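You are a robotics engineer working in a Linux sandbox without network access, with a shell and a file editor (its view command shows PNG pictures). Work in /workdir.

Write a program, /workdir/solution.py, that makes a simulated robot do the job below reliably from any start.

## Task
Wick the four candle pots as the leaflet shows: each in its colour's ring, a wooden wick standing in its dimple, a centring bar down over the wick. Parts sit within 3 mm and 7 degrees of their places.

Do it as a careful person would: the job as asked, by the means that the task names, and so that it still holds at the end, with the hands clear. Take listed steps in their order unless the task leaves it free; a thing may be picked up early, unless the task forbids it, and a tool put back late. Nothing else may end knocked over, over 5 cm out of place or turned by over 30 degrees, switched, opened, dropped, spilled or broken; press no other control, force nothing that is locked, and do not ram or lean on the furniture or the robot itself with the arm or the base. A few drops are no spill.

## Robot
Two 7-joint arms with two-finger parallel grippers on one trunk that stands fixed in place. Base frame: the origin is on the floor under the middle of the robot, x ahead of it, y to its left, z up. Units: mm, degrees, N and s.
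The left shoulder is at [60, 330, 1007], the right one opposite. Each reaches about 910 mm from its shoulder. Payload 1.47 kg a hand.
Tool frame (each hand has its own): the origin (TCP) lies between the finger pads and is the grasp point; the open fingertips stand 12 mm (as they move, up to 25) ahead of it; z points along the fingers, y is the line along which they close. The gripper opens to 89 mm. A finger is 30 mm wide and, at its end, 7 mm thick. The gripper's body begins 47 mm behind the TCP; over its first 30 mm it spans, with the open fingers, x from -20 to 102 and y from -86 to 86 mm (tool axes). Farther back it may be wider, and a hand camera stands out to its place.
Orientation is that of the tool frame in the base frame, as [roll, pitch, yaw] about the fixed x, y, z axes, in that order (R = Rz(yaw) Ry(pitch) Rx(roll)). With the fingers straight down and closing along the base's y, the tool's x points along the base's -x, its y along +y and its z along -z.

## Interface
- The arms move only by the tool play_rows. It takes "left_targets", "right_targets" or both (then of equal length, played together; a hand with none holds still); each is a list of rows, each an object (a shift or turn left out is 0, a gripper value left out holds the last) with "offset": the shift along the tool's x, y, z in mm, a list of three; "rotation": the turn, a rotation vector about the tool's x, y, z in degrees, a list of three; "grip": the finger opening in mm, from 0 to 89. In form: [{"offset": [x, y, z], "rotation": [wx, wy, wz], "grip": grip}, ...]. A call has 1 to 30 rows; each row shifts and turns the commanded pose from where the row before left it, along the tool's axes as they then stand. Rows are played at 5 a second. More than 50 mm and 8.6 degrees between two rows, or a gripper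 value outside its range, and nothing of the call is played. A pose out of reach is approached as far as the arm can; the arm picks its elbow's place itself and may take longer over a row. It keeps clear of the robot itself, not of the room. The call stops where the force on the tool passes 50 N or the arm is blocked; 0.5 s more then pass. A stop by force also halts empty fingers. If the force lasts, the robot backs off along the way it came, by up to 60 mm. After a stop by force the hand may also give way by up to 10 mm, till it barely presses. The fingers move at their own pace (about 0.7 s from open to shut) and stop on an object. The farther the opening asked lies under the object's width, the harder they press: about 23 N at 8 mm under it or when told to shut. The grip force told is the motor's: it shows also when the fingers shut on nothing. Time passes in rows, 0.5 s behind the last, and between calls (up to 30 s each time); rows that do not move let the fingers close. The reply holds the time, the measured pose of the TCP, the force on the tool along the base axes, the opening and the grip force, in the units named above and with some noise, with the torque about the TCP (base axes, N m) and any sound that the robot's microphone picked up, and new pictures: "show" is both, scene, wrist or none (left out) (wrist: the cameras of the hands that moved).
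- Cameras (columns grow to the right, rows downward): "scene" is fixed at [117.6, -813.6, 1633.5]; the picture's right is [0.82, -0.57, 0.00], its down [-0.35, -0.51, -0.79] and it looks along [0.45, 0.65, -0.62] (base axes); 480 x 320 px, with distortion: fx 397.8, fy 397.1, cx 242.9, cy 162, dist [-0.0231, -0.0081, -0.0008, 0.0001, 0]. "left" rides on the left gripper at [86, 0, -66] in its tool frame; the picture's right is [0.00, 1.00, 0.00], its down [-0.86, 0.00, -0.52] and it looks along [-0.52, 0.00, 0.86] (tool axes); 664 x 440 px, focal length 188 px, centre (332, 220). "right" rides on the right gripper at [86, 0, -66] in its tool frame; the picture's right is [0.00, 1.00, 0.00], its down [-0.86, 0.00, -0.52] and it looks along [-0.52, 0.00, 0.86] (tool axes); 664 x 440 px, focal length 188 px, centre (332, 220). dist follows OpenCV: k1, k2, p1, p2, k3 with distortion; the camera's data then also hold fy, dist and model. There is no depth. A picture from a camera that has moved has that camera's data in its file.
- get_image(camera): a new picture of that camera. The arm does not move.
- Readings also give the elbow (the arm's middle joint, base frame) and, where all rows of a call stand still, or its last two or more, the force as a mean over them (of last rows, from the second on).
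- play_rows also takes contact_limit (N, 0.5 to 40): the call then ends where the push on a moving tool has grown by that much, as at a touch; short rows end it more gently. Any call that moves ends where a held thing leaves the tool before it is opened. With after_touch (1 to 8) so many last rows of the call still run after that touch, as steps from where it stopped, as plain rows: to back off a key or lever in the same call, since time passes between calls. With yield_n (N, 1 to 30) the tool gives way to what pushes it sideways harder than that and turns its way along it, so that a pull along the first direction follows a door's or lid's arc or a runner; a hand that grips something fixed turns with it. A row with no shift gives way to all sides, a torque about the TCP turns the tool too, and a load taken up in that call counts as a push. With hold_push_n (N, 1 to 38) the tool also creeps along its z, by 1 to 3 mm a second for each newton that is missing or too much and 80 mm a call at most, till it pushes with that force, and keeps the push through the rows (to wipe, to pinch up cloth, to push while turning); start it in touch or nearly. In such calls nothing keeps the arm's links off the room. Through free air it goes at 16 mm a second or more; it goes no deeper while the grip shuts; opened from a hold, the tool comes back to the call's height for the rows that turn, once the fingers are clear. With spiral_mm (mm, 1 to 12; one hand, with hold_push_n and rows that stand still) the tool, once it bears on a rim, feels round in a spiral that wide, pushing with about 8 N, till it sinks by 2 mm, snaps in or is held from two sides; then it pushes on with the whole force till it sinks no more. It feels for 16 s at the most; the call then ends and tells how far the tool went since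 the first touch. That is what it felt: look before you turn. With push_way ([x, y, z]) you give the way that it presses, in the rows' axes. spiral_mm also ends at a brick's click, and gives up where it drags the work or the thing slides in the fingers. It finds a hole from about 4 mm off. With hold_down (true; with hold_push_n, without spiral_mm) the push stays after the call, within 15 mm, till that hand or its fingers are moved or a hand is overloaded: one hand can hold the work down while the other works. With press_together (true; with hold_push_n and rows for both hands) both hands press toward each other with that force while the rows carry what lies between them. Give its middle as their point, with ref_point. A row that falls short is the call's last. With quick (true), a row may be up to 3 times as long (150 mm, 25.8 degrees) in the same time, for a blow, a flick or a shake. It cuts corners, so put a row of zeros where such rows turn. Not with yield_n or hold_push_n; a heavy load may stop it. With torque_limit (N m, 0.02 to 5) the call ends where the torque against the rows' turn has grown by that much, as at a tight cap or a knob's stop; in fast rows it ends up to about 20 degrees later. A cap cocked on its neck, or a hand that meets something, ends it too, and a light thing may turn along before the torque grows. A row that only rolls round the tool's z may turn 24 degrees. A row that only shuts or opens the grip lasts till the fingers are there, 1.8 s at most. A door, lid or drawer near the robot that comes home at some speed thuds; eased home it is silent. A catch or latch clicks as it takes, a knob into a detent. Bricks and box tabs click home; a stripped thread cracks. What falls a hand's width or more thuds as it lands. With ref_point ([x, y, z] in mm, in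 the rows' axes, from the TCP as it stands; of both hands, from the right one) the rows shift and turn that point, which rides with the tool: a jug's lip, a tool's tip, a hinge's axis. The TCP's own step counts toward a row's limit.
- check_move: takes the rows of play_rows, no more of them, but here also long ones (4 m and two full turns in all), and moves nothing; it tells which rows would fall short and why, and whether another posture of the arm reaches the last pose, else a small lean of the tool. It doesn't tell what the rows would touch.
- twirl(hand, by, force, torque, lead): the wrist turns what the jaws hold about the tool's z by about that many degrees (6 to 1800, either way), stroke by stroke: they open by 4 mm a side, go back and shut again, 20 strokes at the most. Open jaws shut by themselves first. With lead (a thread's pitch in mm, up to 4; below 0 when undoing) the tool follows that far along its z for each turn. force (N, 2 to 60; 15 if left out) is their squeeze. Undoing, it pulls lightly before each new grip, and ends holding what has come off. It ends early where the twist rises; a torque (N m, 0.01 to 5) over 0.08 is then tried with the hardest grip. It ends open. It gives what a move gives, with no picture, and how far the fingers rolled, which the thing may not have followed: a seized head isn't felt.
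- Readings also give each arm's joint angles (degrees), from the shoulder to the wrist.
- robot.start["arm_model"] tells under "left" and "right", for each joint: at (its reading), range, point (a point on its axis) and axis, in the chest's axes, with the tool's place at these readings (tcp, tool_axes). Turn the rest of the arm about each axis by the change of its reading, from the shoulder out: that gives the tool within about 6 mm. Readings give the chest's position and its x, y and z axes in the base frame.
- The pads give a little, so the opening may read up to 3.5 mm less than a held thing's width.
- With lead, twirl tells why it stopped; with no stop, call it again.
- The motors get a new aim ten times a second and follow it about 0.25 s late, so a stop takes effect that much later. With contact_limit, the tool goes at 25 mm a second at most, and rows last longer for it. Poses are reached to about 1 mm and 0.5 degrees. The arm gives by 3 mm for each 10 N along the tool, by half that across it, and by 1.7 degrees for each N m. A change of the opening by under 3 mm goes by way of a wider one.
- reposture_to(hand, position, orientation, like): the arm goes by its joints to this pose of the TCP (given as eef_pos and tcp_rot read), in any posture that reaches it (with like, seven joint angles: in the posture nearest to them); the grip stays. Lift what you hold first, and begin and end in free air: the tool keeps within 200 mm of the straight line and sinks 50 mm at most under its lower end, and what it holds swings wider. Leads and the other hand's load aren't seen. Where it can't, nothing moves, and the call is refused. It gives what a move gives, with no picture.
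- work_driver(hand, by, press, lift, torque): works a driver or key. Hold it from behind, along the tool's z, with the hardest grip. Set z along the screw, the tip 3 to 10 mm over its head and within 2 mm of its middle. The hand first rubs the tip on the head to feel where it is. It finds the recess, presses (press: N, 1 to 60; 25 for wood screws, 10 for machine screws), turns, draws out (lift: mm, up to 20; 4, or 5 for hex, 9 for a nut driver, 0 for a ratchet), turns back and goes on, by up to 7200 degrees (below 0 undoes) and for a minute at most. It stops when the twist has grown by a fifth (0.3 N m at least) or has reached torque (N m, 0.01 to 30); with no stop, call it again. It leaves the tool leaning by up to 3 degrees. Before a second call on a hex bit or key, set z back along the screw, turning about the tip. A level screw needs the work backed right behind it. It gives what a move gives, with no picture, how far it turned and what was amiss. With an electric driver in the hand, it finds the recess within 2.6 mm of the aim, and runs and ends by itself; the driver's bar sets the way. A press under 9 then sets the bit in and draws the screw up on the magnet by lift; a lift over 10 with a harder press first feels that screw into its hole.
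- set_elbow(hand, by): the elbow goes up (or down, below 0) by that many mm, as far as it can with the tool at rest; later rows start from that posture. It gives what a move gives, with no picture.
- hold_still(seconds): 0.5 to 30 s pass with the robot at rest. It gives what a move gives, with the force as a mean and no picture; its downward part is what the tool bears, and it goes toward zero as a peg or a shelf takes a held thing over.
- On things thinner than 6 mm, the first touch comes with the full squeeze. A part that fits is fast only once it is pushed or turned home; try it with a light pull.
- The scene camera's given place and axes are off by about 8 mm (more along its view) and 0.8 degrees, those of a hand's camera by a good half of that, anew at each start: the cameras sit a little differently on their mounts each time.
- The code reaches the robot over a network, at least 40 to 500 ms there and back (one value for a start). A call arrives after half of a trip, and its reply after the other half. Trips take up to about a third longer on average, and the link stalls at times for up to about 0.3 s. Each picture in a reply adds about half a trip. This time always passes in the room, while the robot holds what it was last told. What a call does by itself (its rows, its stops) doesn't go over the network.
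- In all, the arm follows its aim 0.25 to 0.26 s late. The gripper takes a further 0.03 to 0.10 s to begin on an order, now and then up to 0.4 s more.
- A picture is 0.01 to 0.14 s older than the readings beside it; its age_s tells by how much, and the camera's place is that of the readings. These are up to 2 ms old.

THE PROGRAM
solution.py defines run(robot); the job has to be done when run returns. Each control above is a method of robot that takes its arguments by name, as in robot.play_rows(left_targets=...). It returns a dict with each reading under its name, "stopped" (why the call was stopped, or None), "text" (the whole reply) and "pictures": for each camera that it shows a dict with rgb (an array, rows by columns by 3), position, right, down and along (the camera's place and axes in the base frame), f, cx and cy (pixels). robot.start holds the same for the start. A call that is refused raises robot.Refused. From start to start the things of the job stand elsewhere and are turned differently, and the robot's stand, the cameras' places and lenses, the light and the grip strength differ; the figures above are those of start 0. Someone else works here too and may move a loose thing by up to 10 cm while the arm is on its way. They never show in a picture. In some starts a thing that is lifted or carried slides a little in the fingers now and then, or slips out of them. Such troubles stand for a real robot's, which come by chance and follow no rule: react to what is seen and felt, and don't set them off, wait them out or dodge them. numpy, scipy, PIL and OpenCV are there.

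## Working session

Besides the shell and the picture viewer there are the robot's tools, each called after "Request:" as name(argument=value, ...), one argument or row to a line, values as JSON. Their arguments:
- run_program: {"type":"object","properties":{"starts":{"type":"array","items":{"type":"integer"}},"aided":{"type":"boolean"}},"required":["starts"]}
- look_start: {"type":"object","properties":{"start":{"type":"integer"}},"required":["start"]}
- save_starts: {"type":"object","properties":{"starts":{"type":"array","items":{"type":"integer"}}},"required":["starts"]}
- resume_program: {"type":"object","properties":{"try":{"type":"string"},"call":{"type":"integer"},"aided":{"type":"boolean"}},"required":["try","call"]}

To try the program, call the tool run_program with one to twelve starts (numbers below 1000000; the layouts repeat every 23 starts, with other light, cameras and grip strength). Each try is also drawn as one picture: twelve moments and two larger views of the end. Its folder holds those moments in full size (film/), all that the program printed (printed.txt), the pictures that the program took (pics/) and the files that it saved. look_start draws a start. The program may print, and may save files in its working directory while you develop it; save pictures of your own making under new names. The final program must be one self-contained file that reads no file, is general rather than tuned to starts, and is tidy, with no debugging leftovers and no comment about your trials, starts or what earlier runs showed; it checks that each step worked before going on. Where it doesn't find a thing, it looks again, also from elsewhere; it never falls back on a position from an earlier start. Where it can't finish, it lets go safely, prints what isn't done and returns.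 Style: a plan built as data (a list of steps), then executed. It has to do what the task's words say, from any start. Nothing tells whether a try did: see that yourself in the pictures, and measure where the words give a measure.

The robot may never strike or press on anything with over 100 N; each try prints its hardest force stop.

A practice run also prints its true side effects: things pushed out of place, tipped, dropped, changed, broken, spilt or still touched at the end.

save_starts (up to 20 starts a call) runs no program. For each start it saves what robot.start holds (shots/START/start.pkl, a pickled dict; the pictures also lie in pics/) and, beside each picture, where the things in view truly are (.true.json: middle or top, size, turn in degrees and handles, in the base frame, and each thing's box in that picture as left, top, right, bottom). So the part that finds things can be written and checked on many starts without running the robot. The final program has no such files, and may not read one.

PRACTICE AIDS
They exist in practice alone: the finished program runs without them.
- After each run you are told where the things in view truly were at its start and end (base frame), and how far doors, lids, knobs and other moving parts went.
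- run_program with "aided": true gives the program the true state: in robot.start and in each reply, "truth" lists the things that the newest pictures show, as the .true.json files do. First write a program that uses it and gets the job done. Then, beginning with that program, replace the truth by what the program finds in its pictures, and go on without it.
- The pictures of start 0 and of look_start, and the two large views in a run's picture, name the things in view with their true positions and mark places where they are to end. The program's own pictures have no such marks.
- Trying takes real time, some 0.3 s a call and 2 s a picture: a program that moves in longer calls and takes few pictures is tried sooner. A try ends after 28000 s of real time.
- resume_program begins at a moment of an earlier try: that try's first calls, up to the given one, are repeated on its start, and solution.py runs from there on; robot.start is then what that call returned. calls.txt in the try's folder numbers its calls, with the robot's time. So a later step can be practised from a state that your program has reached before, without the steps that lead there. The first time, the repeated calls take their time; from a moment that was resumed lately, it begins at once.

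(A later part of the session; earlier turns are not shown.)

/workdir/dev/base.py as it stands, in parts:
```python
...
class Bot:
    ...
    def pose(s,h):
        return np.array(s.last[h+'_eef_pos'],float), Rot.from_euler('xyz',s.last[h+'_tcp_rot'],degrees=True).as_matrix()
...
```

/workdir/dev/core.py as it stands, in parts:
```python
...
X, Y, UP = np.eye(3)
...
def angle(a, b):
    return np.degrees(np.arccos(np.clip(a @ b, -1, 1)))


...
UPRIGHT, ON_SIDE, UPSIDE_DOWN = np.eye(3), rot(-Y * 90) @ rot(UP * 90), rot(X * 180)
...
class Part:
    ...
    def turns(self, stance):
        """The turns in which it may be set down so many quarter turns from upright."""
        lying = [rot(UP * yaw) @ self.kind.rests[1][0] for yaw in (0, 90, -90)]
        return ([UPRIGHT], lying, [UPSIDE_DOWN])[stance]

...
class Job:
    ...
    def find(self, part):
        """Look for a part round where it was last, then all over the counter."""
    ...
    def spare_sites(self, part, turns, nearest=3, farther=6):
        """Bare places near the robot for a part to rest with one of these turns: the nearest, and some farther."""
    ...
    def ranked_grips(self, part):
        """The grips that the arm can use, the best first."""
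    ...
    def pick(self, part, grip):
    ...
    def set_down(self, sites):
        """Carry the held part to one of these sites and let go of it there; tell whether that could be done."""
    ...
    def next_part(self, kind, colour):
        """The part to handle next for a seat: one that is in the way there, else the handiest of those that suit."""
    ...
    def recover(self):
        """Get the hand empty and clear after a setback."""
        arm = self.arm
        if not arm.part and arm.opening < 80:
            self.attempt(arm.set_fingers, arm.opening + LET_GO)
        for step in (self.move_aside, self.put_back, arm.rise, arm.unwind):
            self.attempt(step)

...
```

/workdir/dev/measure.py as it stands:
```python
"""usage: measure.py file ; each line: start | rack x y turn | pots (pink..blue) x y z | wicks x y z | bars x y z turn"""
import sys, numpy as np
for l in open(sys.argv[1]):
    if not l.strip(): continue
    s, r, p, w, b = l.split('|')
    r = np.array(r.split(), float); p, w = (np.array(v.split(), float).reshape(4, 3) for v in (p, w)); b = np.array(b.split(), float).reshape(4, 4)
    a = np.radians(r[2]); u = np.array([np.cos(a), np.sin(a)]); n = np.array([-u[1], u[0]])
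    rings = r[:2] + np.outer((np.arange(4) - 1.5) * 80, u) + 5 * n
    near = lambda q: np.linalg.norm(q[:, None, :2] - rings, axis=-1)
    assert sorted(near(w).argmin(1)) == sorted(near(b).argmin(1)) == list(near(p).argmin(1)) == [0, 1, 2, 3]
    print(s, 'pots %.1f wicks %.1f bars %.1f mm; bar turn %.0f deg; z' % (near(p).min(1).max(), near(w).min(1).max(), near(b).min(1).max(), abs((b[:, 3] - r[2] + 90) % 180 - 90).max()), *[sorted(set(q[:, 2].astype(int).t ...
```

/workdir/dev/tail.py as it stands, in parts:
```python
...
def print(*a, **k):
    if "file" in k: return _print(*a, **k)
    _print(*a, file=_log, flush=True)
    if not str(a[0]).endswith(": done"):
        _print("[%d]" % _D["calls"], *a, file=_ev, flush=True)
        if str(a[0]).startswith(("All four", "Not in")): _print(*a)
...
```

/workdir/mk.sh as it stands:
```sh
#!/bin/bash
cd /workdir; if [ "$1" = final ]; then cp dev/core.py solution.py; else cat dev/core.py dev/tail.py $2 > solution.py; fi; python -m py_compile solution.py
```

Request:
run_program(
  starts=[35,36,37,38,39,40,41,42,43,44,45,46],
  aided=false,
)

```text
start 35: the program ran to its end; ended at 567 s after 422 calls; force stops 0; side effects: none; picture: runs/017_start35/film.png
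truly, at the start (base frame, mm): pouring rack middle [699.0, -164.0, 920.0], turned -76.0 degrees; pink candle pot middle [699.0, -395.0, 935.0], turned -121.0 degrees; wooden wick middle [580.0, 25.0, 946.0], turned -63.0 degrees; centring bar middle [563.0, 88.0, 917.0], turned 2.0 degrees; yellow candle pot middle [623.0, -518.0, 935.0], turned -93.0 degrees; wooden wick middle [539.0, -49.0, 946.0], turned -77.0 degrees; centring bar middle [654.0, 197.0, 917.0], turned -19.0 degrees; green candle pot middle [720.0, -524.0, 935.0], turned -76.0 degrees; wooden wick middle [578.0, -156.0, 946.0], turned -83.0 degrees; centring bar middle [778.0, 72.0, 917.0], turned 7.0 degrees; blue candle pot middle [564.0, -385.0, 935.0], turned -79.0 degrees; wooden wick middle [570.0, -207.0, 946.0], turned -104.0 degrees; centring bar middle [619.0, 137.0, 917.0], turned -1.0 degrees
truly, at the end (base frame, mm): pouring rack middle [699.0, -164.0, 920.0], turned -76.0 degrees; pink candle pot middle [675.0, -46.0, 947.0], turned -119.0 degrees; wooden wick middle [676.0, -46.0, 963.0], turned -64.0 degrees; centring bar middle [693.0, -124.0, 974.0], turned 104.0 degrees; yellow candle pot middle [693.0, -124.0, 947.0], turned -53.0 degrees; wooden wick middle [733.0, -280.0, 963.0], turned -76.0 degrees; centring bar middle [734.0, -280.0, 974.0], turned 104.0 degrees; green candle pot middle [715.0, -202.0, 947.0], turned -45.0 degrees; wooden wick middle [694.0, -124.0, 963.0], turned -83.0 degrees; centring bar middle [675.0, -47.0, 974.0], turned 105.0 degrees; blue candle pot middle [734.0, -280.0, 947.0], turned -38.0 degrees; wooden wick middle [715.0, -202.0, 963.0], turned -104.0 degrees; centring bar middle [715.0, -202.0, 974.0], turned -76.0 degrees
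truly, parts that move: top wax counter drawer slides from 0 (shut) to 475 (open) mm: 0 at the start, 0 to 0 on the way, 0 at the end
survey: done
seat pot pink: done
seat pot yellow: done
seat pot green: done
seat pot blue: done
seat wick pink: done
seat wick yellow: done
seat wick green: done
seat wick blue: done
seat bar pink: done
seat bar yellow: done
seat bar green: done
seat bar blue: done
inspect: done
withdraw: done
All four pots are wicked.

start 36: the program ran to its end; ended at 532 s after 379 calls; force stops 0; side effects: none; picture: runs/017_start36/film.png
truly, at the start (base frame, mm): pouring rack middle [677.0, -158.0, 920.0], turned -84.0 degrees; pink candle pot middle [745.0, -399.0, 935.0], turned -107.0 degrees; wooden wick middle [585.0, -33.0, 946.0], turned -85.0 degrees; centring bar middle [559.0, 52.0, 917.0], turned 3.0 degrees; yellow candle pot middle [593.0, -509.0, 935.0], turned -98.0 degrees; wooden wick middle [521.0, -160.0, 946.0], turned -95.0 degrees; centring bar middle [554.0, 96.0, 917.0], turned 7.0 degrees; green candle pot middle [687.0, -484.0, 935.0], turned -74.0 degrees; wooden wick middle [583.0, -155.0, 946.0], turned -77.0 degrees; centring bar middle [801.0, -37.0, 917.0], turned 31.0 degrees; blue candle pot middle [543.0, -398.0, 935.0], turned -82.0 degrees; wooden wick middle [548.0, -231.0, 946.0], turned -57.0 degrees; centring bar middle [597.0, 163.0, 917.0], turned 22.0 degrees
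truly, at the end (base frame, mm): pouring rack middle [677.0, -158.0, 920.0], turned -84.0 degrees; pink candle pot middle [670.0, -38.0, 947.0], turned -108.0 degrees; wooden wick middle [669.0, -38.0, 963.0], turned -85.0 degrees; centring bar middle [679.0, -118.0, 974.0], turned 96.0 degrees; yellow candle pot middle [678.0, -118.0, 947.0], turned -78.0 degrees; wooden wick middle [693.0, -278.0, 963.0], turned -96.0 degrees; centring bar middle [686.0, -197.0, 974.0], turned 96.0 degrees; green candle pot middle [686.0, -197.0, 947.0], turned -55.0 degrees; wooden wick middle [678.0, -119.0, 963.0], turned -77.0 degrees; centring bar middle [669.0, -39.0, 974.0], turned 96.0 degrees; blue candle pot middle [694.0, -278.0, 947.0], turned -63.0 degrees; wooden wick middle [686.0, -197.0, 963.0], turned -59.0 degrees; centring bar middle [693.0, -278.0, 974.0], turned 95.0 degrees
truly, parts that move: top wax counter drawer slides from 0 (shut) to 475 (open) mm: 0 at the start, 0 to 0 on the way, 0 at the end
survey: done
seat pot pink: done
seat pot yellow: done
seat pot green: done
seat pot blue: done
seat wick pink: done
seat wick yellow: done
seat wick green: done
seat wick blue: done
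seat bar pink: done
seat bar yellow: done
seat bar green: done
seat bar blue: done
inspect: done
withdraw: done
All four pots are wicked.

start 37: the program ran to its end; ended at 539 s after 401 calls; force stops 0; side effects: none; picture: runs/017_start37/film.png
truly, at the start (base frame, mm): pouring rack middle [688.0, -143.0, 920.0], turned -81.0 degrees; pink candle pot middle [798.0, -384.0, 935.0], turned -113.0 degrees; wooden wick middle [533.0, -41.0, 946.0], turned -87.0 degrees; centring bar middle [542.0, 28.0, 917.0], turned -15.0 degrees; yellow candle pot middle [552.0, -514.0, 935.0], turned -111.0 degrees; wooden wick middle [523.0, -187.0, 946.0], turned -59.0 degrees; centring bar middle [572.0, 138.0, 917.0], turned 2.0 degrees; green candle pot middle [708.0, -371.0, 935.0], turned -95.0 degrees; wooden wick middle [558.0, -133.0, 946.0], turned -65.0 degrees; centring bar middle [664.0, 78.0, 917.0], turned -23.0 degrees; blue candle pot middle [538.0, -303.0, 935.0], turned -88.0 degrees; wooden wick middle [572.0, -237.0, 946.0], turned -93.0 degrees; centring bar middle [666.0, 131.0, 917.0], turned 0.0 degrees
truly, at the end (base frame, mm): pouring rack middle [688.0, -143.0, 920.0], turned -81.0 degrees; pink candle pot middle [673.0, -24.0, 947.0], turned -104.0 degrees; wooden wick middle [672.0, -23.0, 963.0], turned -90.0 degrees; centring bar middle [685.0, -104.0, 974.0], turned 99.0 degrees; yellow candle pot middle [686.0, -103.0, 947.0], turned -92.0 degrees; wooden wick middle [712.0, -261.0, 963.0], turned -60.0 degrees; centring bar middle [712.0, -261.0, 974.0], turned -81.0 degrees; green candle pot middle [699.0, -183.0, 947.0], turned -65.0 degrees; wooden wick middle [686.0, -104.0, 963.0], turned -65.0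 degrees; centring bar middle [673.0, -24.0, 974.0], turned 98.0 degrees; blue candle pot middle [712.0, -261.0, 947.0], turned -68.0 degrees; wooden wick middle [699.0, -183.0, 963.0], turned -94.0 degrees; centring bar middle [700.0, -183.0, 974.0], turned 99.0 degrees
truly, parts that move: top wax counter drawer slides from 0 (shut) to 475 (open) mm: 0 at the start, 0 to 0 on the way, 0 at the end
survey: done
seat pot pink: done
seat pot yellow: done
seat pot green: done
seat pot blue: done
seat wick pink: done
seat wick yellow: done
seat wick green: done
seat wick blue: done
seat bar pink: done
seat bar yellow: done
seat bar green: done
seat bar blue: done
inspect: done
withdraw: done
All four pots are wicked.

start 38: the program ran to its end; ended at 583 s after 376 calls; force stops 0; side effects: none; picture: runs/017_start38/film.png
truly, at the start (base frame, mm): pouring rack middle [717.0, -147.0, 920.0], turned -85.0 degrees; pink candle pot middle [704.0, -412.0, 935.0], turned -88.0 degrees; wooden wick middle [605.0, -30.0, 946.0], turned -58.0 degrees; centring bar middle [554.0, 31.0, 917.0], turned -3.0 degrees; yellow candle pot middle [608.0, -521.0, 935.0], turned -128.0 degrees; wooden wick middle [532.0, -99.0, 946.0], turned -76.0 degrees; centring bar middle [542.0, 103.0, 917.0], turned 26.0 degrees; green candle pot middle [716.0, -500.0, 935.0], turned -109.0 degrees; wooden wick middle [581.0, -78.0, 946.0], turned -116.0 degrees; centring bar middle [677.0, 81.0, 917.0], turned -19.0 degrees; blue candle pot middle [545.0, -291.0, 935.0], turned -73.0 degrees; wooden wick middle [564.0, -168.0, 946.0], turned -59.0 degrees; centring bar middle [638.0, 140.0, 917.0], turned 2.0 degrees
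truly, at the end (base frame, mm): pouring rack middle [717.0, -147.0, 920.0], turned -85.0 degrees; pink candle pot middle [710.0, -27.0, 947.0], turned -88.0 degrees; wooden wick middle [710.0, -28.0, 963.0], turned -59.0 degrees; centring bar middle [717.0, -107.0, 974.0], turned 96.0 degrees; yellow candle pot middle [717.0, -107.0, 947.0], turned -108.0 degrees; wooden wick middle [732.0, -267.0, 963.0], turned -76.0 degrees; centring bar middle [732.0, -267.0, 974.0], turned 96.0 degrees; green candle pot middle [725.0, -187.0, 947.0], turned -89.0 degrees; wooden wick middle [716.0, -107.0, 963.0], turned -116.0 degrees; centring bar middle [709.0, -28.0, 974.0], turned 96.0 degrees; blue candle pot middle [733.0, -267.0, 947.0], turned -48.0 degrees; wooden wick middle [725.0, -187.0, 963.0], turned -61.0 degrees; centring bar middle [724.0, -187.0, 974.0], turned 95.0 degrees
truly, parts that move: top wax counter drawer slides from 0 (shut) to 475 (open) mm: 0 at the start, 0 to 0 on the way, 0 at the end
survey: done
seat pot pink: done
seat pot yellow: done
seat pot green: done
  the blue pot is not where it was
seat pot blue: done
seat wick pink: done
seat wick yellow: done
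seat wick green: done
seat wick blue: done
seat bar pink: done
seat bar yellow: done
seat bar green: done
seat bar blue: done
inspect: done
withdraw: done
All four pots are wicked.

start 39: the program ran to its end; ended at 740 s after 425 calls; force stops 0; side effects: none; picture: runs/017_start39/film.png
truly, at the start (base frame, mm): pouring rack middle [687.0, -155.0, 920.0], turned -102.0 degrees; pink candle pot middle [744.0, -393.0, 935.0], turned -84.0 degrees; wooden wick middle [554.0, 14.0, 946.0], turned -74.0 degrees; centring bar middle [575.0, 69.0, 917.0], turned -7.0 degrees; yellow candle pot middle [612.0, -496.0, 935.0], turned -82.0 degrees; wooden wick middle [563.0, -99.0, 946.0], turned -113.0 degrees; centring bar middle [668.0, 189.0, 917.0], turned 0.0 degrees; green candle pot middle [700.0, -519.0, 935.0], turned -106.0 degrees; wooden wick middle [533.0, -164.0, 946.0], turned -77.0 degrees; centring bar middle [762.0, 89.0, 917.0], turned -5.0 degrees; blue candle pot middle [556.0, -317.0, 935.0], turned -73.0 degrees; wooden wick middle [563.0, -212.0, 946.0], turned -94.0 degrees; centring bar middle [617.0, 127.0, 917.0], turned -33.0 degrees
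truly, at the end (base frame, mm): pouring rack middle [687.0, -155.0, 920.0], turned -102.0 degrees; pink candle pot middle [715.0, -39.0, 947.0], turned -85.0 degrees; wooden wick middle [666.0, -274.0, 963.0], turned -74.0 degrees; centring bar middle [700.0, -118.0, 974.0], turned 78.0 degrees; yellow candle pot middle [700.0, -118.0, 947.0], turned -82.0 degrees; wooden wick middle [715.0, -40.0, 963.0], turned -114.0 degrees; centring bar middle [666.0, -275.0, 974.0], turned 78.0 degrees; green candle pot middle [684.0, -196.0, 947.0], turned -97.0 degrees; wooden wick middle [683.0, -197.0, 963.0], turned -77.0 degrees; centring bar middle [715.0, -40.0, 974.0], turned 78.0 degrees; blue candle pot middle [666.0, -275.0, 947.0], turned -73.0 degrees; wooden wick middle [700.0, -118.0, 963.0], turned -94.0 degrees; centring bar middle [684.0, -197.0, 974.0], turned 78.0 degrees
truly, parts that move: top wax counter drawer slides from 0 (shut) to 475 (open) mm: 0 at the start, 0 to 0 on the way, 0 at the end
survey: done
seat pot pink: done
seat pot yellow: done
seat pot green: done
seat pot blue: done
seat wick pink: done
seat wick yellow: done
seat wick green: done
seat wick blue: done
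seat bar pink: done
seat bar yellow: done
seat bar green: done
seat bar blue: done
inspect: done
withdraw: done
All four pots are wicked.

start 40: the program ran to its end; ended at 837 s after 485 calls; force stops 0; side effects: none; picture: runs/017_start40/film.png
truly, at the start (base frame, mm): pouring rack middle [694.0, -171.0, 920.0], turned -104.0 degrees; pink candle pot middle [736.0, -389.0, 935.0], turned -91.0 degrees; wooden wick middle [526.0, -49.0, 946.0], turned -82.0 degrees; centring bar middle [542.0, 75.0, 917.0], turned 7.0 degrees; yellow candle pot middle [605.0, -472.0, 935.0], turned -89.0 degrees; wooden wick middle [571.0, -42.0, 946.0], turned -70.0 degrees; centring bar middle [548.0, 122.0, 917.0], turned -4.0 degrees; green candle pot middle [705.0, -473.0, 935.0], turned -86.0 degrees; wooden wick middle [560.0, -108.0, 946.0], turned -78.0 degrees; centring bar middle [738.0, 73.0, 917.0], turned -29.0 degrees; blue candle pot middle [533.0, -376.0, 935.0], turned -99.0 degrees; wooden wick middle [555.0, -274.0, 946.0], turned -124.0 degrees; centring bar middle [635.0, 74.0, 917.0], turned -14.0 degrees
truly, at the end (base frame, mm): pouring rack middle [694.0, -171.0, 920.0], turned -104.0 degrees; pink candle pot middle [727.0, -56.0, 947.0], turned -90.0 degrees; wooden wick middle [670.0, -290.0, 963.0], turned -83.0 degrees; centring bar middle [689.0, -212.0, 974.0], turned 76.0 degrees; yellow candle pot middle [708.0, -134.0, 947.0], turned -90.0 degrees; wooden wick middle [727.0, -56.0, 963.0], turned -69.0 degrees; centring bar middle [670.0, -290.0, 974.0], turned 76.0 degrees; green candle pot middle [689.0, -212.0, 947.0], turned -85.0 degrees; wooden wick middle [708.0, -133.0, 963.0], turned -78.0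 degrees; centring bar middle [727.0, -57.0, 974.0], turned -103.0 degrees; blue candle pot middle [670.0, -289.0, 947.0], turned -90.0 degrees; wooden wick middle [689.0, -212.0, 963.0], turned -124.0 degrees; centring bar middle [708.0, -134.0, 974.0], turned 76.0 degrees
truly, parts that move: top wax counter drawer slides from 0 (shut) to 475 (open) mm: 0 at the start, 0 to 0 on the way, 0 at the end
survey: done
seat pot pink: done
seat pot yellow: done
seat pot green: done
seat pot blue: done
seat wick pink: done
seat wick yellow: done
seat wick green: done
seat wick blue: done
seat bar pink: done
seat bar yellow: done
seat bar green: done
seat bar blue: done
inspect: done
withdraw: done
All four pots are wicked.

start 41: the program ran to its end; ended at 663 s after 430 calls; force stops 0; side effects: none; picture: runs/017_start41/film.png
truly, at the start (base frame, mm): pouring rack middle [670.0, -128.0, 920.0], turned -86.0 degrees; pink candle pot middle [729.0, -368.0, 935.0], turned -82.0 degrees; wooden wick middle [520.0, -76.0, 946.0], turned -114.0 degrees; centring bar middle [541.0, 35.0, 917.0], turned 8.0 degrees; yellow candle pot middle [588.0, -473.0, 935.0], turned -85.0 degrees; wooden wick middle [522.0, -153.0, 946.0], turned -119.0 degrees; centring bar middle [548.0, 161.0, 917.0], turned 26.0 degrees; green candle pot middle [690.0, -501.0, 935.0], turned -109.0 degrees; wooden wick middle [571.0, -124.0, 946.0], turned -64.0 degrees; centring bar middle [617.0, 89.0, 917.0], turned 11.0 degrees; blue candle pot middle [636.0, -364.0, 935.0], turned -77.0 degrees; wooden wick middle [544.0, -273.0, 946.0], turned -88.0 degrees; centring bar middle [669.0, 153.0, 917.0], turned 2.0 degrees
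truly, at the end (base frame, mm): pouring rack middle [670.0, -128.0, 920.0], turned -86.0 degrees; pink candle pot middle [667.0, -9.0, 947.0], turned -87.0 degrees; wooden wick middle [673.0, -87.0, 963.0], turned -115.0 degrees; centring bar middle [672.0, -86.0, 974.0], turned 94.0 degrees; yellow candle pot middle [672.0, -87.0, 947.0], turned -79.0 degrees; wooden wick middle [678.0, -166.0, 963.0], turned -120.0 degrees; centring bar middle [684.0, -248.0, 974.0], turned 94.0 degrees; green candle pot middle [678.0, -166.0, 947.0], turned -110.0 degrees; wooden wick middle [667.0, -9.0, 963.0], turned -64.0 degrees; centring bar middle [668.0, -9.0, 974.0], turned 94.0 degrees; blue candle pot middle [684.0, -248.0, 947.0], turned -87.0 degrees; wooden wick middle [683.0, -248.0, 963.0], turned -89.0 degrees; centring bar middle [679.0, -166.0, 974.0], turned 94.0 degrees
truly, parts that move: top wax counter drawer slides from 0 (shut) to 475 (open) mm: 0 at the start, 0 to 0 on the way, 0 at the end
survey: done
  the pink pot is not where it was
seat pot pink: done
seat pot yellow: done
  the green pot slipped out of the fingers
seat pot green: done
seat pot blue: done
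seat wick pink: done
seat wick yellow: done
seat wick green: done
seat wick blue: done
seat bar pink: done
seat bar yellow: done
seat bar green: done
seat bar blue: done
inspect: done
withdraw: done
All four pots are wicked.

start 42: the program ran to its end; ended at 506 s after 355 calls; force stops 0; side effects: none; picture: runs/017_start42/film.png
truly, at the start (base frame, mm): pouring rack middle [695.0, -153.0, 920.0], turned -96.0 degrees; pink candle pot middle [719.0, -368.0, 935.0], turned -88.0 degrees; wooden wick middle [518.0, -130.0, 946.0], turned -69.0 degrees; centring bar middle [550.0, 41.0, 917.0], turned -19.0 degrees; yellow candle pot middle [596.0, -494.0, 935.0], turned -119.0 degrees; wooden wick middle [563.0, -64.0, 946.0], turned -114.0 degrees; centring bar middle [584.0, 179.0, 917.0], turned 10.0 degrees; green candle pot middle [709.0, -523.0, 935.0], turned -67.0 degrees; wooden wick middle [565.0, -146.0, 946.0], turned -104.0 degrees; centring bar middle [730.0, 52.0, 917.0], turned -10.0 degrees; blue candle pot middle [602.0, -402.0, 935.0], turned -109.0 degrees; wooden wick middle [562.0, -273.0, 946.0], turned -98.0 degrees; centring bar middle [643.0, 118.0, 917.0], turned -28.0 degrees
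truly, at the end (base frame, mm): pouring rack middle [695.0, -153.0, 920.0], turned -96.0 degrees; pink candle pot middle [711.0, -33.0, 947.0], turned -88.0 degrees; wooden wick middle [687.0, -273.0, 963.0], turned -69.0 degrees; centring bar middle [703.0, -113.0, 974.0], turned 84.0 degrees; yellow candle pot middle [703.0, -113.0, 947.0], turned -109.0 degrees; wooden wick middle [710.0, -33.0, 963.0], turned -114.0 degrees; centring bar middle [688.0, -273.0, 974.0], turned 84.0 degrees; green candle pot middle [695.0, -192.0, 947.0], turned -69.0 degrees; wooden wick middle [704.0, -113.0, 963.0], turned -102.0 degrees; centring bar middle [711.0, -34.0, 974.0], turned 85.0 degrees; blue candle pot middle [688.0, -273.0, 947.0], turned -99.0 degrees; wooden wick middle [695.0, -192.0, 963.0], turned -98.0 degrees; centring bar middle [696.0, -192.0, 974.0], turned 84.0 degrees
truly, parts that move: top wax counter drawer slides from 0 (shut) to 475 (open) mm: 0 at the start, 0 to 0 on the way, 0 at the end
survey: done
seat pot pink: done
seat pot yellow: done
seat pot green: done
seat pot blue: done
seat wick pink: done
seat wick yellow: done
seat wick green: done
seat wick blue: done
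seat bar pink: done
seat bar yellow: done
seat bar green: done
seat bar blue: done
inspect: done
withdraw: done
All four pots are wicked.

start 43: the program ran to its end; ended at 633 s after 391 calls; force stops 0; side effects: none; picture: runs/017_start43/film.png
truly, at the start (base frame, mm): pouring rack middle [701.0, -179.0, 920.0], turned -84.0 degrees; pink candle pot middle [722.0, -396.0, 935.0], turned -99.0 degrees; wooden wick middle [558.0, 8.0, 946.0], turned -113.0 degrees; centring bar middle [661.0, 25.0, 917.0], turned 0.0 degrees; yellow candle pot middle [528.0, -374.0, 935.0], turned -88.0 degrees; wooden wick middle [516.0, -106.0, 946.0], turned -81.0 degrees; centring bar middle [573.0, 183.0, 917.0], turned -2.0 degrees; green candle pot middle [576.0, -483.0, 935.0], turned -54.0 degrees; wooden wick middle [560.0, -56.0, 946.0], turned -101.0 degrees; centring bar middle [561.0, 88.0, 917.0], turned -11.0 degrees; blue candle pot middle [603.0, -399.0, 935.0], turned -90.0 degrees; wooden wick middle [583.0, -149.0, 946.0], turned -114.0 degrees; centring bar middle [666.0, 73.0, 917.0], turned -7.0 degrees
truly, at the end (base frame, mm): pouring rack middle [701.0, -179.0, 920.0], turned -84.0 degrees; pink candle pot middle [693.0, -60.0, 947.0], turned -99.0 degrees; wooden wick middle [718.0, -298.0, 963.0], turned -114.0 degrees; centring bar middle [693.0, -60.0, 974.0], turned 96.0 degrees; yellow candle pot middle [702.0, -139.0, 947.0], turned -72.0 degrees; wooden wick middle [711.0, -219.0, 963.0], turned -81.0 degrees; centring bar middle [719.0, -298.0, 974.0], turned -84.0 degrees; green candle pot middle [711.0, -219.0, 947.0], turned -35.0 degrees; wooden wick middle [693.0, -60.0, 963.0], turned -100.0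 degrees; centring bar middle [711.0, -220.0, 974.0], turned 96.0 degrees; blue candle pot middle [719.0, -298.0, 947.0], turned -60.0 degrees; wooden wick middle [701.0, -139.0, 963.0], turned -114.0 degrees; centring bar middle [702.0, -139.0, 974.0], turned 96.0 degrees
truly, parts that move: top wax counter drawer slides from 0 (shut) to 475 (open) mm: 0 at the start, 0 to 0 on the way, 0 at the end
survey: done
seat pot pink: done
  the yellow pot slipped out of the fingers
seat pot yellow: done
seat pot green: done
seat pot blue: done
seat wick pink: done
seat wick yellow: done
seat wick green: done
seat wick blue: done
seat bar pink: done
seat bar yellow: done
seat bar green: done
seat bar blue: done
inspect: done
withdraw: done
All four pots are wicked.

start 44: the program ran to its end; ended at 519 s after 397 calls; force stops 0; side effects: none; picture: runs/017_start44/film.png
truly, at the start (base frame, mm): pouring rack middle [700.0, -158.0, 920.0], turned -111.0 degrees; pink candle pot middle [684.0, -379.0, 935.0], turned -88.0 degrees; wooden wick middle [559.0, 13.0, 946.0], turned -67.0 degrees; centring bar middle [564.0, 85.0, 917.0], turned 11.0 degrees; yellow candle pot middle [574.0, -481.0, 935.0], turned -82.0 degrees; wooden wick middle [519.0, -190.0, 946.0], turned -92.0 degrees; centring bar middle [650.0, 191.0, 917.0], turned -6.0 degrees; green candle pot middle [722.0, -537.0, 935.0], turned -62.0 degrees; wooden wick middle [546.0, -102.0, 946.0], turned -96.0 degrees; centring bar middle [689.0, 89.0, 917.0], turned 2.0 degrees; blue candle pot middle [570.0, -384.0, 935.0], turned -61.0 degrees; wooden wick middle [565.0, -262.0, 946.0], turned -90.0 degrees; centring bar middle [617.0, 143.0, 917.0], turned 8.0 degrees
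truly, at the end (base frame, mm): pouring rack middle [700.0, -158.0, 920.0], turned -111.0 degrees; pink candle pot middle [747.0, -47.0, 947.0], turned -89.0 degrees; wooden wick middle [746.0, -47.0, 963.0], turned -66.0 degrees; centring bar middle [719.0, -122.0, 974.0], turned 69.0 degrees; yellow candle pot middle [718.0, -122.0, 947.0], turned -82.0 degrees; wooden wick middle [662.0, -271.0, 963.0], turned -92.0 degrees; centring bar middle [662.0, -271.0, 974.0], turned 70.0 degrees; green candle pot middle [690.0, -196.0, 947.0], turned -66.0 degrees; wooden wick middle [718.0, -122.0, 963.0], turned -95.0 degrees; centring bar middle [747.0, -47.0, 974.0], turned 70.0 degrees; blue candle pot middle [662.0, -271.0, 947.0], turned -62.0 degrees; wooden wick middle [690.0, -196.0, 963.0], turned -91.0 degrees; centring bar middle [691.0, -197.0, 974.0], turned 69.0 degrees
truly, parts that move: top wax counter drawer slides from 0 (shut) to 475 (open) mm: 0 at the start, 0 to 0 on the way, 0 at the end
survey: done
seat pot pink: done
seat pot yellow: done
  the green pot is not where it was
seat pot green: done
seat pot blue: done
seat wick pink: done
seat wick yellow: done
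seat wick green: done
seat wick blue: done
seat bar pink: done
seat bar yellow: done
seat bar green: done
seat bar blue: done
inspect: done
withdraw: done
All four pots are wicked.

start 45: the program ran to its end; ended at 513 s after 400 calls; force stops 0; side effects: none; picture: runs/017_start45/film.png
truly, at the start (base frame, mm): pouring rack middle [713.0, -167.0, 920.0], turned -98.0 degrees; pink candle pot middle [753.0, -400.0, 935.0], turned -95.0 degrees; wooden wick middle [521.0, -59.0, 946.0], turned -77.0 degrees; centring bar middle [582.0, 20.0, 917.0], turned 9.0 degrees; yellow candle pot middle [615.0, -519.0, 935.0], turned -81.0 degrees; wooden wick middle [592.0, -36.0, 946.0], turned -118.0 degrees; centring bar middle [551.0, 161.0, 917.0], turned -9.0 degrees; green candle pot middle [707.0, -505.0, 935.0], turned -75.0 degrees; wooden wick middle [590.0, -151.0, 946.0], turned -84.0 degrees; centring bar middle [566.0, 97.0, 917.0], turned 6.0 degrees; blue candle pot middle [599.0, -284.0, 935.0], turned -92.0 degrees; wooden wick middle [549.0, -225.0, 946.0], turned -94.0 degrees; centring bar middle [684.0, 79.0, 917.0], turned -7.0 degrees
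truly, at the end (base frame, mm): pouring rack middle [713.0, -167.0, 920.0], turned -98.0 degrees; pink candle pot middle [734.0, -49.0, 947.0], turned -95.0 degrees; wooden wick middle [702.0, -288.0, 963.0], turned -76.0 degrees; centring bar middle [723.0, -129.0, 974.0], turned 82.0 degrees; yellow candle pot middle [724.0, -129.0, 947.0], turned -81.0 degrees; wooden wick middle [734.0, -49.0, 963.0], turned -119.0 degrees; centring bar middle [703.0, -288.0, 974.0], turned 82.0 degrees; green candle pot middle [712.0, -208.0, 947.0], turned -75.0 degrees; wooden wick middle [724.0, -129.0, 963.0], turned -86.0 degrees; centring bar middle [712.0, -209.0, 974.0], turned 82.0 degrees; blue candle pot middle [702.0, -288.0, 947.0], turned -62.0 degrees; wooden wick middle [712.0, -208.0, 963.0], turned -94.0 degrees; centring bar middle [734.0, -49.0, 974.0], turned 82.0 degrees
truly, parts that move: top wax counter drawer slides from 0 (shut) to 475 (open) mm: 0 at the start, 0 to 0 on the way, 0 at the end
survey: done
seat pot pink: done
seat pot yellow: done
seat pot green: done
seat pot blue: done
seat wick pink: done
seat wick yellow: done
seat wick green: done
seat wick blue: done
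seat bar pink: done
seat bar yellow: done
seat bar green: done
seat bar blue: done
inspect: done
withdraw: done
All four pots are wicked.

start 46: the program ran to its end; ended at 512 s after 387 calls; force stops 0; side effects: none; picture: runs/017_start46/film.png
truly, at the start (base frame, mm): pouring rack middle [681.0, -144.0, 920.0], turned -76.0 degrees; pink candle pot middle [739.0, -397.0, 935.0], turned -99.0 degrees; wooden wick middle [544.0, -17.0, 946.0], turned -84.0 degrees; centring bar middle [536.0, 27.0, 917.0], turned 1.0 degrees; yellow candle pot middle [614.0, -539.0, 935.0], turned -66.0 degrees; wooden wick middle [531.0, -89.0, 946.0], turned -90.0 degrees; centring bar middle [620.0, 169.0, 917.0], turned -3.0 degrees; green candle pot middle [704.0, -481.0, 935.0], turned -95.0 degrees; wooden wick middle [544.0, -168.0, 946.0], turned -122.0 degrees; centring bar middle [550.0, 87.0, 917.0], turned -3.0 degrees; blue candle pot middle [620.0, -395.0, 935.0], turned -118.0 degrees; wooden wick middle [550.0, -227.0, 946.0], turned -75.0 degrees; centring bar middle [689.0, 82.0, 917.0], turned 32.0 degrees
truly, at the end (base frame, mm): pouring rack middle [681.0, -144.0, 920.0], turned -76.0 degrees; pink candle pot middle [658.0, -27.0, 947.0], turned -99.0 degrees; wooden wick middle [658.0, -27.0, 963.0], turned -96.0 degrees; centring bar middle [675.0, -104.0, 974.0], turned 104.0 degrees; yellow candle pot middle [676.0, -103.0, 947.0], turned -27.0 degrees; wooden wick middle [676.0, -104.0, 963.0], turned -91.0 degrees; centring bar middle [714.0, -260.0, 974.0], turned -76.0 degrees; green candle pot middle [696.0, -183.0, 947.0], turned -75.0 degrees; wooden wick middle [696.0, -183.0, 963.0], turned -125.0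 degrees; centring bar middle [696.0, -183.0, 974.0], turned 104.0 degrees; blue candle pot middle [715.0, -260.0, 947.0], turned -88.0 degrees; wooden wick middle [715.0, -259.0, 963.0], turned -74.0 degrees; centring bar middle [659.0, -27.0, 974.0], turned 104.0 degrees
truly, parts that move: top wax counter drawer slides from 0 (shut) to 475 (open) mm: 0 at the start, 0 to 0 on the way, 0 at the end
survey: done
seat pot pink: done
seat pot yellow: done
seat pot green: done
seat pot blue: done
seat wick pink: done
seat wick yellow: done
seat wick green: done
seat wick blue: done
seat bar pink: done
seat bar yellow: done
seat bar green: done
seat bar blue: done
inspect: done
withdraw: done
All four pots are wicked.
```

```bash
cd /workdir && cat > dev/c.txt <<'EOF'
35|699 -164 -76|675 -46 947 693 -124 947 715 -202 947 734 -280 947|676 -46 963 733 -280 963 694 -124 963 715 -202 963|693 -124 974 104 734 -280 974 104 675 -47 974 105 715 -202 974 -76
36|677 -158 -84|670 -38 947 678 -118 947 686 -197 947 694 -278 947|669 -38 963 693 -278 963 678 -119 963 686 -197 963|679 -118 974 96 686 -197 974 96 669 -39 974 96 693 -278 974 95
37|688 -143 -81|673 -24 947 686 -103 947 699 -183 947 712 -261 947|672 -23 963 712 -261 963 686 -104 963 699 -183 963|685 -104 974 99 712 -261 974 -81 673 -24 974 98 700 -183 974 99
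38|717 -147 -85|710 -27 947 717 -107 947 725 -187 947 733 -267 947|710 -28 963 732 -267 963 716 -107 963 725 -187 963|717 -107 974 96 732 -267 974 96 709 -28 974 96 724 -187 974 95
39|687 -155 -102|715 -39 947 700 -118 947 684 -196 947 666 -275 947|666 -274 963 715 -40 963 683 -197 963 700 -118 963|700 -118 974 78 666 -275 974 78 715 -40 974 78 684 -197 974 78
40|694 -171 -104|727 -56 947 708 -134 947 689 -212 947 670 -289 947|670 -290 963 727 -56 963 708 -133 963 689 -212 963|689 -212 974 76 670 -290 974 76 727 -57 974 -103 708 -134 974 76
41|670 -128 -86|667 -9 947 672 -87 947 678 -166 947 684 -248 947|673 -87 963 678 -166 963 667 -9 963 683 -248 963|672 -86 974 94 684 -248 974 94 668 -9 974 94 679 -166 974 94
42|695 -153 -96|711 -33 947 703 -113 947 695 -192 947 688 -273 947|687 -273 963 710 -33 963 704 -113 963 695 -192 963|703 -113 974 84 688 -273 974 84 711 -34 974 85 696 -192 974 84
43|701 -179 -84|693 -60 947 702 -139 947 711 -219 947 719 -298 947|718 -298 963 711 -219 963 693 -60 963 701 -139 963|693 -60 974 96 719 -298 974 -84 711 -220 974 96 702 -139 974 96
44|700 -158 -111|747 -47 947 718 -122 947 690 -196 947 662 -271 947|746 -47 963 662 -271 963 718 -122 963 690 -196 963|719 -122 974 69 662 -271 974 70 747 -47 974 70 691 -197 974 69
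45|713 -167 -98|734 -49 947 724 -129 947 712 -208 947 702 -288 947|702 -288 963 734 -49 963 724 -129 963 712 -208 963|723 -129 974 82 703 -288 974 82 712 -209 974 82 734 -49 974 82
46|681 -144 -76|658 -27 947 676 -103 947 696 -183 947 715 -260 947|658 -27 963 676 -104 963 696 -183 963 715 -259 963|675 -104 974 104 714 -260 974 -76 696 -183 974 104 659 -27 974 104
EOF
python dev/measure.py dev/c.txt; ls runs/017_start41 | head
```

```text
35 pots 1.5 wicks 1.5 bars 1.5 mm; bar turn 1 deg; z [947] [963] [974]
36 pots 1.3 wicks 1.9 bars 1.9 mm; bar turn 1 deg; z [947] [963] [974]
37 pots 1.3 wicks 2.3 bars 2.1 mm; bar turn 1 deg; z [947] [963] [974]
38 pots 1.5 wicks 2.5 bars 2.7 mm; bar turn 1 deg; z [947] [963] [974]
39 pots 1.9 wicks 2.3 bars 2.3 mm; bar turn 0 deg; z [947] [963] [974]
40 pots 1.0 wicks 1.4 bars 1.5 mm; bar turn 1 deg; z [947] [963] [974]
41 pots 1.6 wicks 1.6 bars 2.0 mm; bar turn 0 deg; z [947] [963] [974]
42 pots 1.9 wicks 2.8 bars 1.5 mm; bar turn 1 deg; z [947] [963] [974]
43 pots 1.1 wicks 1.1 bars 1.9 mm; bar turn 0 deg; z [947] [963] [974]
44 pots 1.2 wicks 1.8 bars 1.0 mm; bar turn 1 deg; z [947] [963] [974]
45 pots 1.7 wicks 1.7 bars 2.3 mm; bar turn 0 deg; z [947] [963] [974]
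46 pots 1.5 wicks 1.5 bars 2.3 mm; bar turn 0 deg; z [947] [963] [974]
calls.txt
film
film.png
pics
printed.txt
solution.py
```

View /workdir/runs/017_start41/film.png

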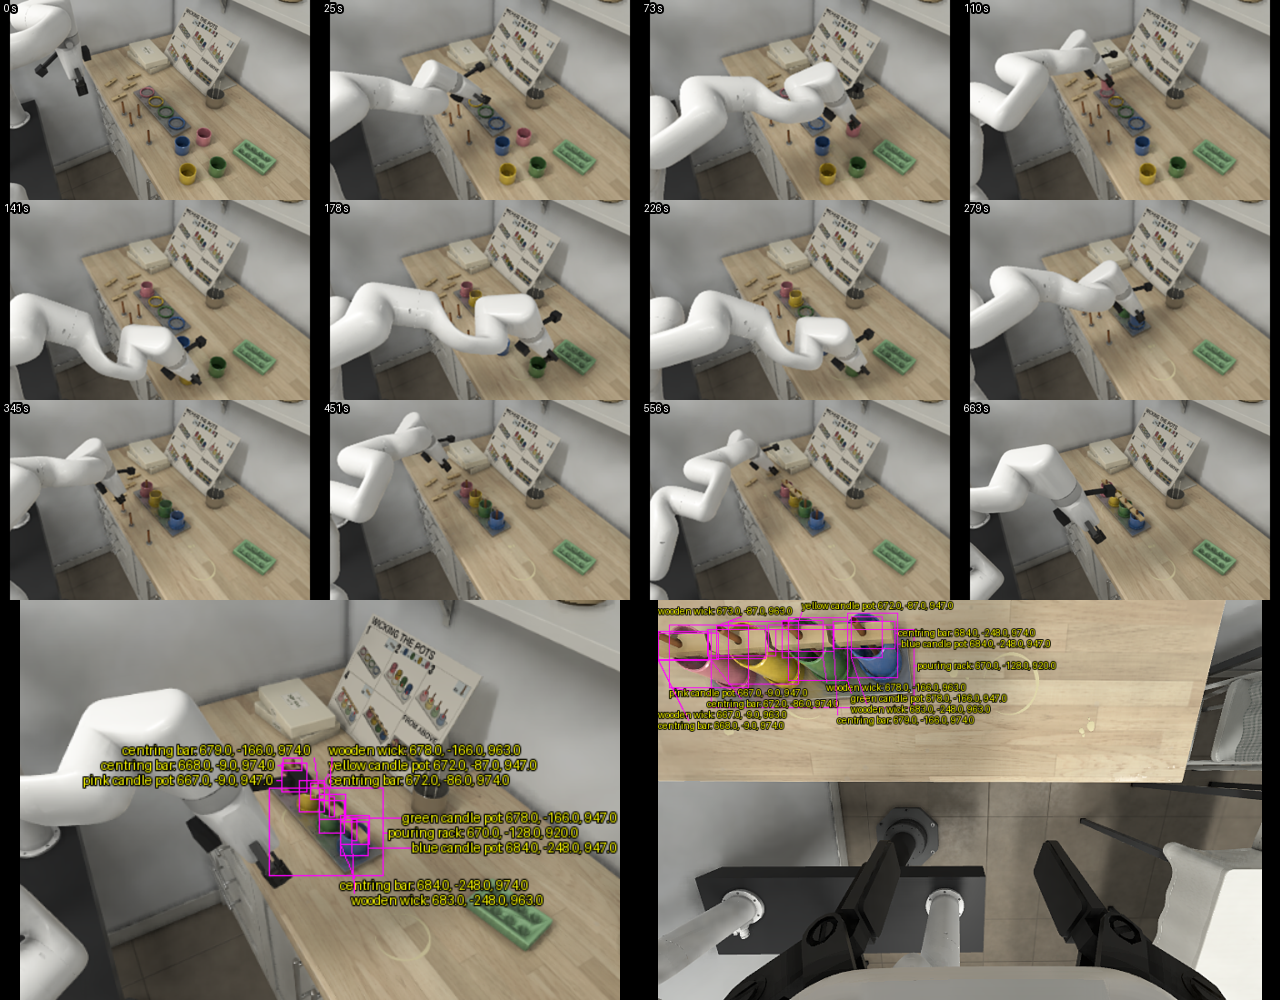

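```bash
cd /workdir && cat > dev/flip.py <<'EOF'

# ======================= harness (practice only): lays one bar upside down before the bars are seated
_D["max"] = 1000
_seat = Job.seat
def _s(self, kind, colour):
    if kind == "bar" and colour == "yellow" and not _D.get("flipped"):
        _D["flipped"] = 1
        part, plain = self.next_part(kind, colour), Part.fallen
        for _ in range(5):
            try:
                if part.doubted: self.find(part)
                if part.stance == 2: break
                Part.fallen = property(lambda s: s.stance > 0 or s is part)
                sites = self.spare_sites(part, part.turns(part.stance + 1))
                moves = list(self.moves(part, self.ranked_grips(part), sites))
                if not moves:
                    Part.fallen = plain
                    sites = self.spare_sites(part, [part.pose.turn if part.stance else UPRIGHT], 0, 6)
                    sites = [s._replace(closings=[Y, -Y]) if not part.stance else s for s in sites]
                    moves = list(self.moves(part, [g for g in self.ranked_grips(part) if g.width == 74], sites))
                    if not moves: print("HARNESS no move"); break
                print("HARNESS from stance", part.stance, "to", angle(sites[0].axis, UP))
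                self.pick(part, max(moves, key=lambda m: m.merit).grip)
                if not self.set_down(sites): self.recover()
            except Setback as e:
                print("HARNESS", e); self.recover()
            finally:
                Part.fallen = plain
        print("HARNESS over", [(t["centre"], t["tilt"]) for t in _D["T"] if "bar" in t["name"] and t.get("tilt", 0) > 20])
        part.doubted = True
    return _seat(self, kind, colour)
Job.seat = _s
EOF
./mk.sh dbg dev/flip.py; cat dev/p.py; cat dev/L.sh
```

```text
import sys,re,glob
for run in sys.argv[1:]:
  for f in sorted(glob.glob(f'/workdir/runs/{run}*/events.txt')):
    out=[];last=None;n=0
    for l in open(f):
        m=re.match(r'\[(\d+)\]\s+(.*)',l)
        if not m: continue
        t=m[2].replace('there is no way to take the','NOWAY').replace(' as it lies','').replace(' is not where it was',' GONE').replace(' slipped out of the fingers',' out').replace('the right arm fell short: out of reach','SHORT').replace(' is nowhere to be seen',' UNSEEN').replace('the ','')[:60]
        if t.endswith(' out') and last and last.startswith('DROP'): continue
        if t==last: n+=1; continue
        if n: out[-1]+=f' x{n+1}'
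        n=0;last=t; out.append(f'{m[1]} {t}')
    print(f.split('/')[-2],'|','; '.join(out)[:720])
L () { awk -v a="#$2 " -v b="#$3 " 'index($0,a){p=1} p{print} index($0,b){exit}' runs/$1/log.txt | sed -e 's/ J \[.*//' -e 's/ F \[[^]]*\]//' -e 's/  */ /g' | cut -c1-170; }
```

Request:
run_program(
  starts=[1,5,13,19],
  aided=true,
)

```text
start 1: the program ran to its end; ended at 967 s after 644 calls; force stops 0; side effects: none; picture: runs/018_start1/film.png
truly, at the start (base frame, mm): pouring rack middle [693.0, -153.0, 920.0], turned -101.0 degrees; pink candle pot middle [717.0, -405.0, 935.0], turned -86.0 degrees; wooden wick middle [565.0, -16.0, 946.0], turned -113.0 degrees; centring bar middle [540.0, 48.0, 917.0], turned -14.0 degrees; yellow candle pot middle [590.0, -508.0, 935.0], turned -109.0 degrees; wooden wick middle [583.0, -92.0, 946.0], turned -89.0 degrees; centring bar middle [553.0, 180.0, 917.0], turned 23.0 degrees; green candle pot middle [735.0, -535.0, 935.0], turned -80.0 degrees; wooden wick middle [576.0, -146.0, 946.0], turned -73.0 degrees; centring bar middle [708.0, 90.0, 917.0], turned -5.0 degrees; blue candle pot middle [575.0, -399.0, 935.0], turned -123.0 degrees; wooden wick middle [569.0, -256.0, 946.0], turned -102.0 degrees; centring bar middle [547.0, 129.0, 917.0], turned -1.0 degrees
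truly, at the end (base frame, mm): pouring rack middle [693.0, -153.0, 920.0], turned -101.0 degrees; pink candle pot middle [721.0, -35.0, 947.0], turned -86.0 degrees; wooden wick middle [674.0, -271.0, 963.0], turned -113.0 degrees; centring bar middle [707.0, -116.0, 974.0], turned 79.0 degrees; yellow candle pot middle [706.0, -115.0, 947.0], turned -113.0 degrees; wooden wick middle [720.0, -36.0, 963.0], turned -89.0 degrees; centring bar middle [675.0, -272.0, 974.0], turned 79.0 degrees; green candle pot middle [691.0, -192.0, 947.0], turned -80.0 degrees; wooden wick middle [706.0, -116.0, 963.0], turned -72.0 degrees; centring bar middle [721.0, -35.0, 974.0], turned 79.0 degrees; blue candle pot middle [675.0, -272.0, 947.0], turned -124.0 degrees; wooden wick middle [691.0, -193.0, 963.0], turned -99.0 degrees; centring bar middle [690.0, -192.0, 974.0], turned 79.0 degrees
truly, parts that move: top wax counter drawer slides from 0 (shut) to 475 (open) mm: 0 at the start, 0 to 0 on the way, 0 at the end
All four pots are wicked.

start 5: the program ran to its end; ended at 1113 s after 619 calls; force stops 0; side effects: none; picture: runs/018_start5/film.png
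truly, at the start (base frame, mm): pouring rack middle [710.0, -152.0, 920.0], turned -78.0 degrees; pink candle pot middle [765.0, -381.0, 935.0], turned -96.0 degrees; wooden wick middle [530.0, -31.0, 946.0], turned -117.0 degrees; centring bar middle [554.0, 49.0, 917.0], turned -21.0 degrees; yellow candle pot middle [626.0, -476.0, 935.0], turned -81.0 degrees; wooden wick middle [596.0, -45.0, 946.0], turned -114.0 degrees; centring bar middle [542.0, 150.0, 917.0], turned -6.0 degrees; green candle pot middle [734.0, -486.0, 935.0], turned -60.0 degrees; wooden wick middle [525.0, -150.0, 946.0], turned -58.0 degrees; centring bar middle [678.0, 67.0, 917.0], turned -10.0 degrees; blue candle pot middle [538.0, -409.0, 935.0], turned -73.0 degrees; wooden wick middle [595.0, -131.0, 946.0], turned -72.0 degrees; centring bar middle [654.0, 141.0, 917.0], turned 16.0 degrees
truly, at the end (base frame, mm): pouring rack middle [710.0, -152.0, 920.0], turned -78.0 degrees; pink candle pot middle [690.0, -33.0, 947.0], turned -96.0 degrees; wooden wick middle [739.0, -267.0, 963.0], turned -118.0 degrees; centring bar middle [706.0, -111.0, 974.0], turned -78.0 degrees; yellow candle pot middle [706.0, -111.0, 947.0], turned -61.0 degrees; wooden wick middle [690.0, -33.0, 963.0], turned -114.0 degrees; centring bar middle [740.0, -267.0, 974.0], turned -78.0 degrees; green candle pot middle [722.0, -190.0, 947.0], turned -30.0 degrees; wooden wick middle [722.0, -190.0, 963.0], turned -60.0 degrees; centring bar middle [690.0, -32.0, 974.0], turned 102.0 degrees; blue candle pot middle [739.0, -267.0, 947.0], turned -33.0 degrees; wooden wick middle [706.0, -112.0, 963.0], turned -72.0 degrees; centring bar middle [722.0, -189.0, 974.0], turned -78.0 degrees
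truly, parts that move: top wax counter drawer slides from 0 (shut) to 475 (open) mm: 0 at the start, 0 to 0 on the way, 0 at the end; left wax counter cupboard door turns from 0 (shut) to 94 (open) degrees: 0 at the start, 0 to 0 on the way, 0 at the end
All four pots are wicked.

start 13: the program ran to its end; ended at 1055 s after 677 calls; force stops 0; side effects: none; picture: runs/018_start13/film.png
truly, at the start (base frame, mm): pouring rack middle [677.0, -158.0, 920.0], turned -84.0 degrees; pink candle pot middle [745.0, -399.0, 935.0], turned -107.0 degrees; wooden wick middle [585.0, -33.0, 946.0], turned -85.0 degrees; centring bar middle [559.0, 52.0, 917.0], turned 3.0 degrees; yellow candle pot middle [593.0, -509.0, 935.0], turned -98.0 degrees; wooden wick middle [521.0, -160.0, 946.0], turned -95.0 degrees; centring bar middle [554.0, 96.0, 917.0], turned 7.0 degrees; green candle pot middle [687.0, -484.0, 935.0], turned -74.0 degrees; wooden wick middle [583.0, -155.0, 946.0], turned -77.0 degrees; centring bar middle [801.0, -36.0, 917.0], turned 31.0 degrees; blue candle pot middle [543.0, -398.0, 935.0], turned -82.0 degrees; wooden wick middle [548.0, -231.0, 946.0], turned -57.0 degrees; centring bar middle [597.0, 163.0, 917.0], turned 22.0 degrees
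truly, at the end (base frame, mm): pouring rack middle [677.0, -158.0, 920.0], turned -84.0 degrees; pink candle pot middle [670.0, -38.0, 947.0], turned -111.0 degrees; wooden wick middle [669.0, -38.0, 963.0], turned -85.0 degrees; centring bar middle [694.0, -276.0, 974.0], turned 96.0 degrees; yellow candle pot middle [679.0, -118.0, 947.0], turned -71.0 degrees; wooden wick middle [694.0, -277.0, 963.0], turned -95.0 degrees; centring bar middle [679.0, -118.0, 974.0], turned 96.0 degrees; green candle pot middle [686.0, -198.0, 947.0], turned -54.0 degrees; wooden wick middle [678.0, -117.0, 963.0], turned -77.0 degrees; centring bar middle [670.0, -38.0, 974.0], turned 96.0 degrees; blue candle pot middle [694.0, -277.0, 947.0], turned -52.0 degrees; wooden wick middle [686.0, -197.0, 963.0], turned -60.0 degrees; centring bar middle [686.0, -198.0, 974.0], turned 96.0 degrees
truly, parts that move: top wax counter drawer slides from 0 (shut) to 475 (open) mm: 0 at the start, 0 to 0 on the way, 0 at the end
All four pots are wicked.

start 19: the program ran to its end; ended at 1029 s after 545 calls; force stops 0; side effects: none; picture: runs/018_start19/film.png
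truly, at the start (base frame, mm): pouring rack middle [695.0, -153.0, 920.0], turned -96.0 degrees; pink candle pot middle [719.0, -368.0, 935.0], turned -88.0 degrees; wooden wick middle [518.0, -130.0, 946.0], turned -69.0 degrees; centring bar middle [550.0, 41.0, 917.0], turned -19.0 degrees; yellow candle pot middle [596.0, -494.0, 935.0], turned -119.0 degrees; wooden wick middle [563.0, -64.0, 946.0], turned -114.0 degrees; centring bar middle [584.0, 179.0, 917.0], turned 10.0 degrees; green candle pot middle [709.0, -523.0, 935.0], turned -67.0 degrees; wooden wick middle [565.0, -146.0, 946.0], turned -104.0 degrees; centring bar middle [730.0, 52.0, 917.0], turned -10.0 degrees; blue candle pot middle [602.0, -402.0, 935.0], turned -109.0 degrees; wooden wick middle [562.0, -273.0, 946.0], turned -98.0 degrees; centring bar middle [643.0, 118.0, 917.0], turned -28.0 degrees
truly, at the end (base frame, mm): 
truly, parts that move: top wax counter drawer slides from 0 (shut) to 475 (open) mm: 0 at the start, 0 to 0 on the way, 0 at the end
Not in place: bar at the blue ring
```

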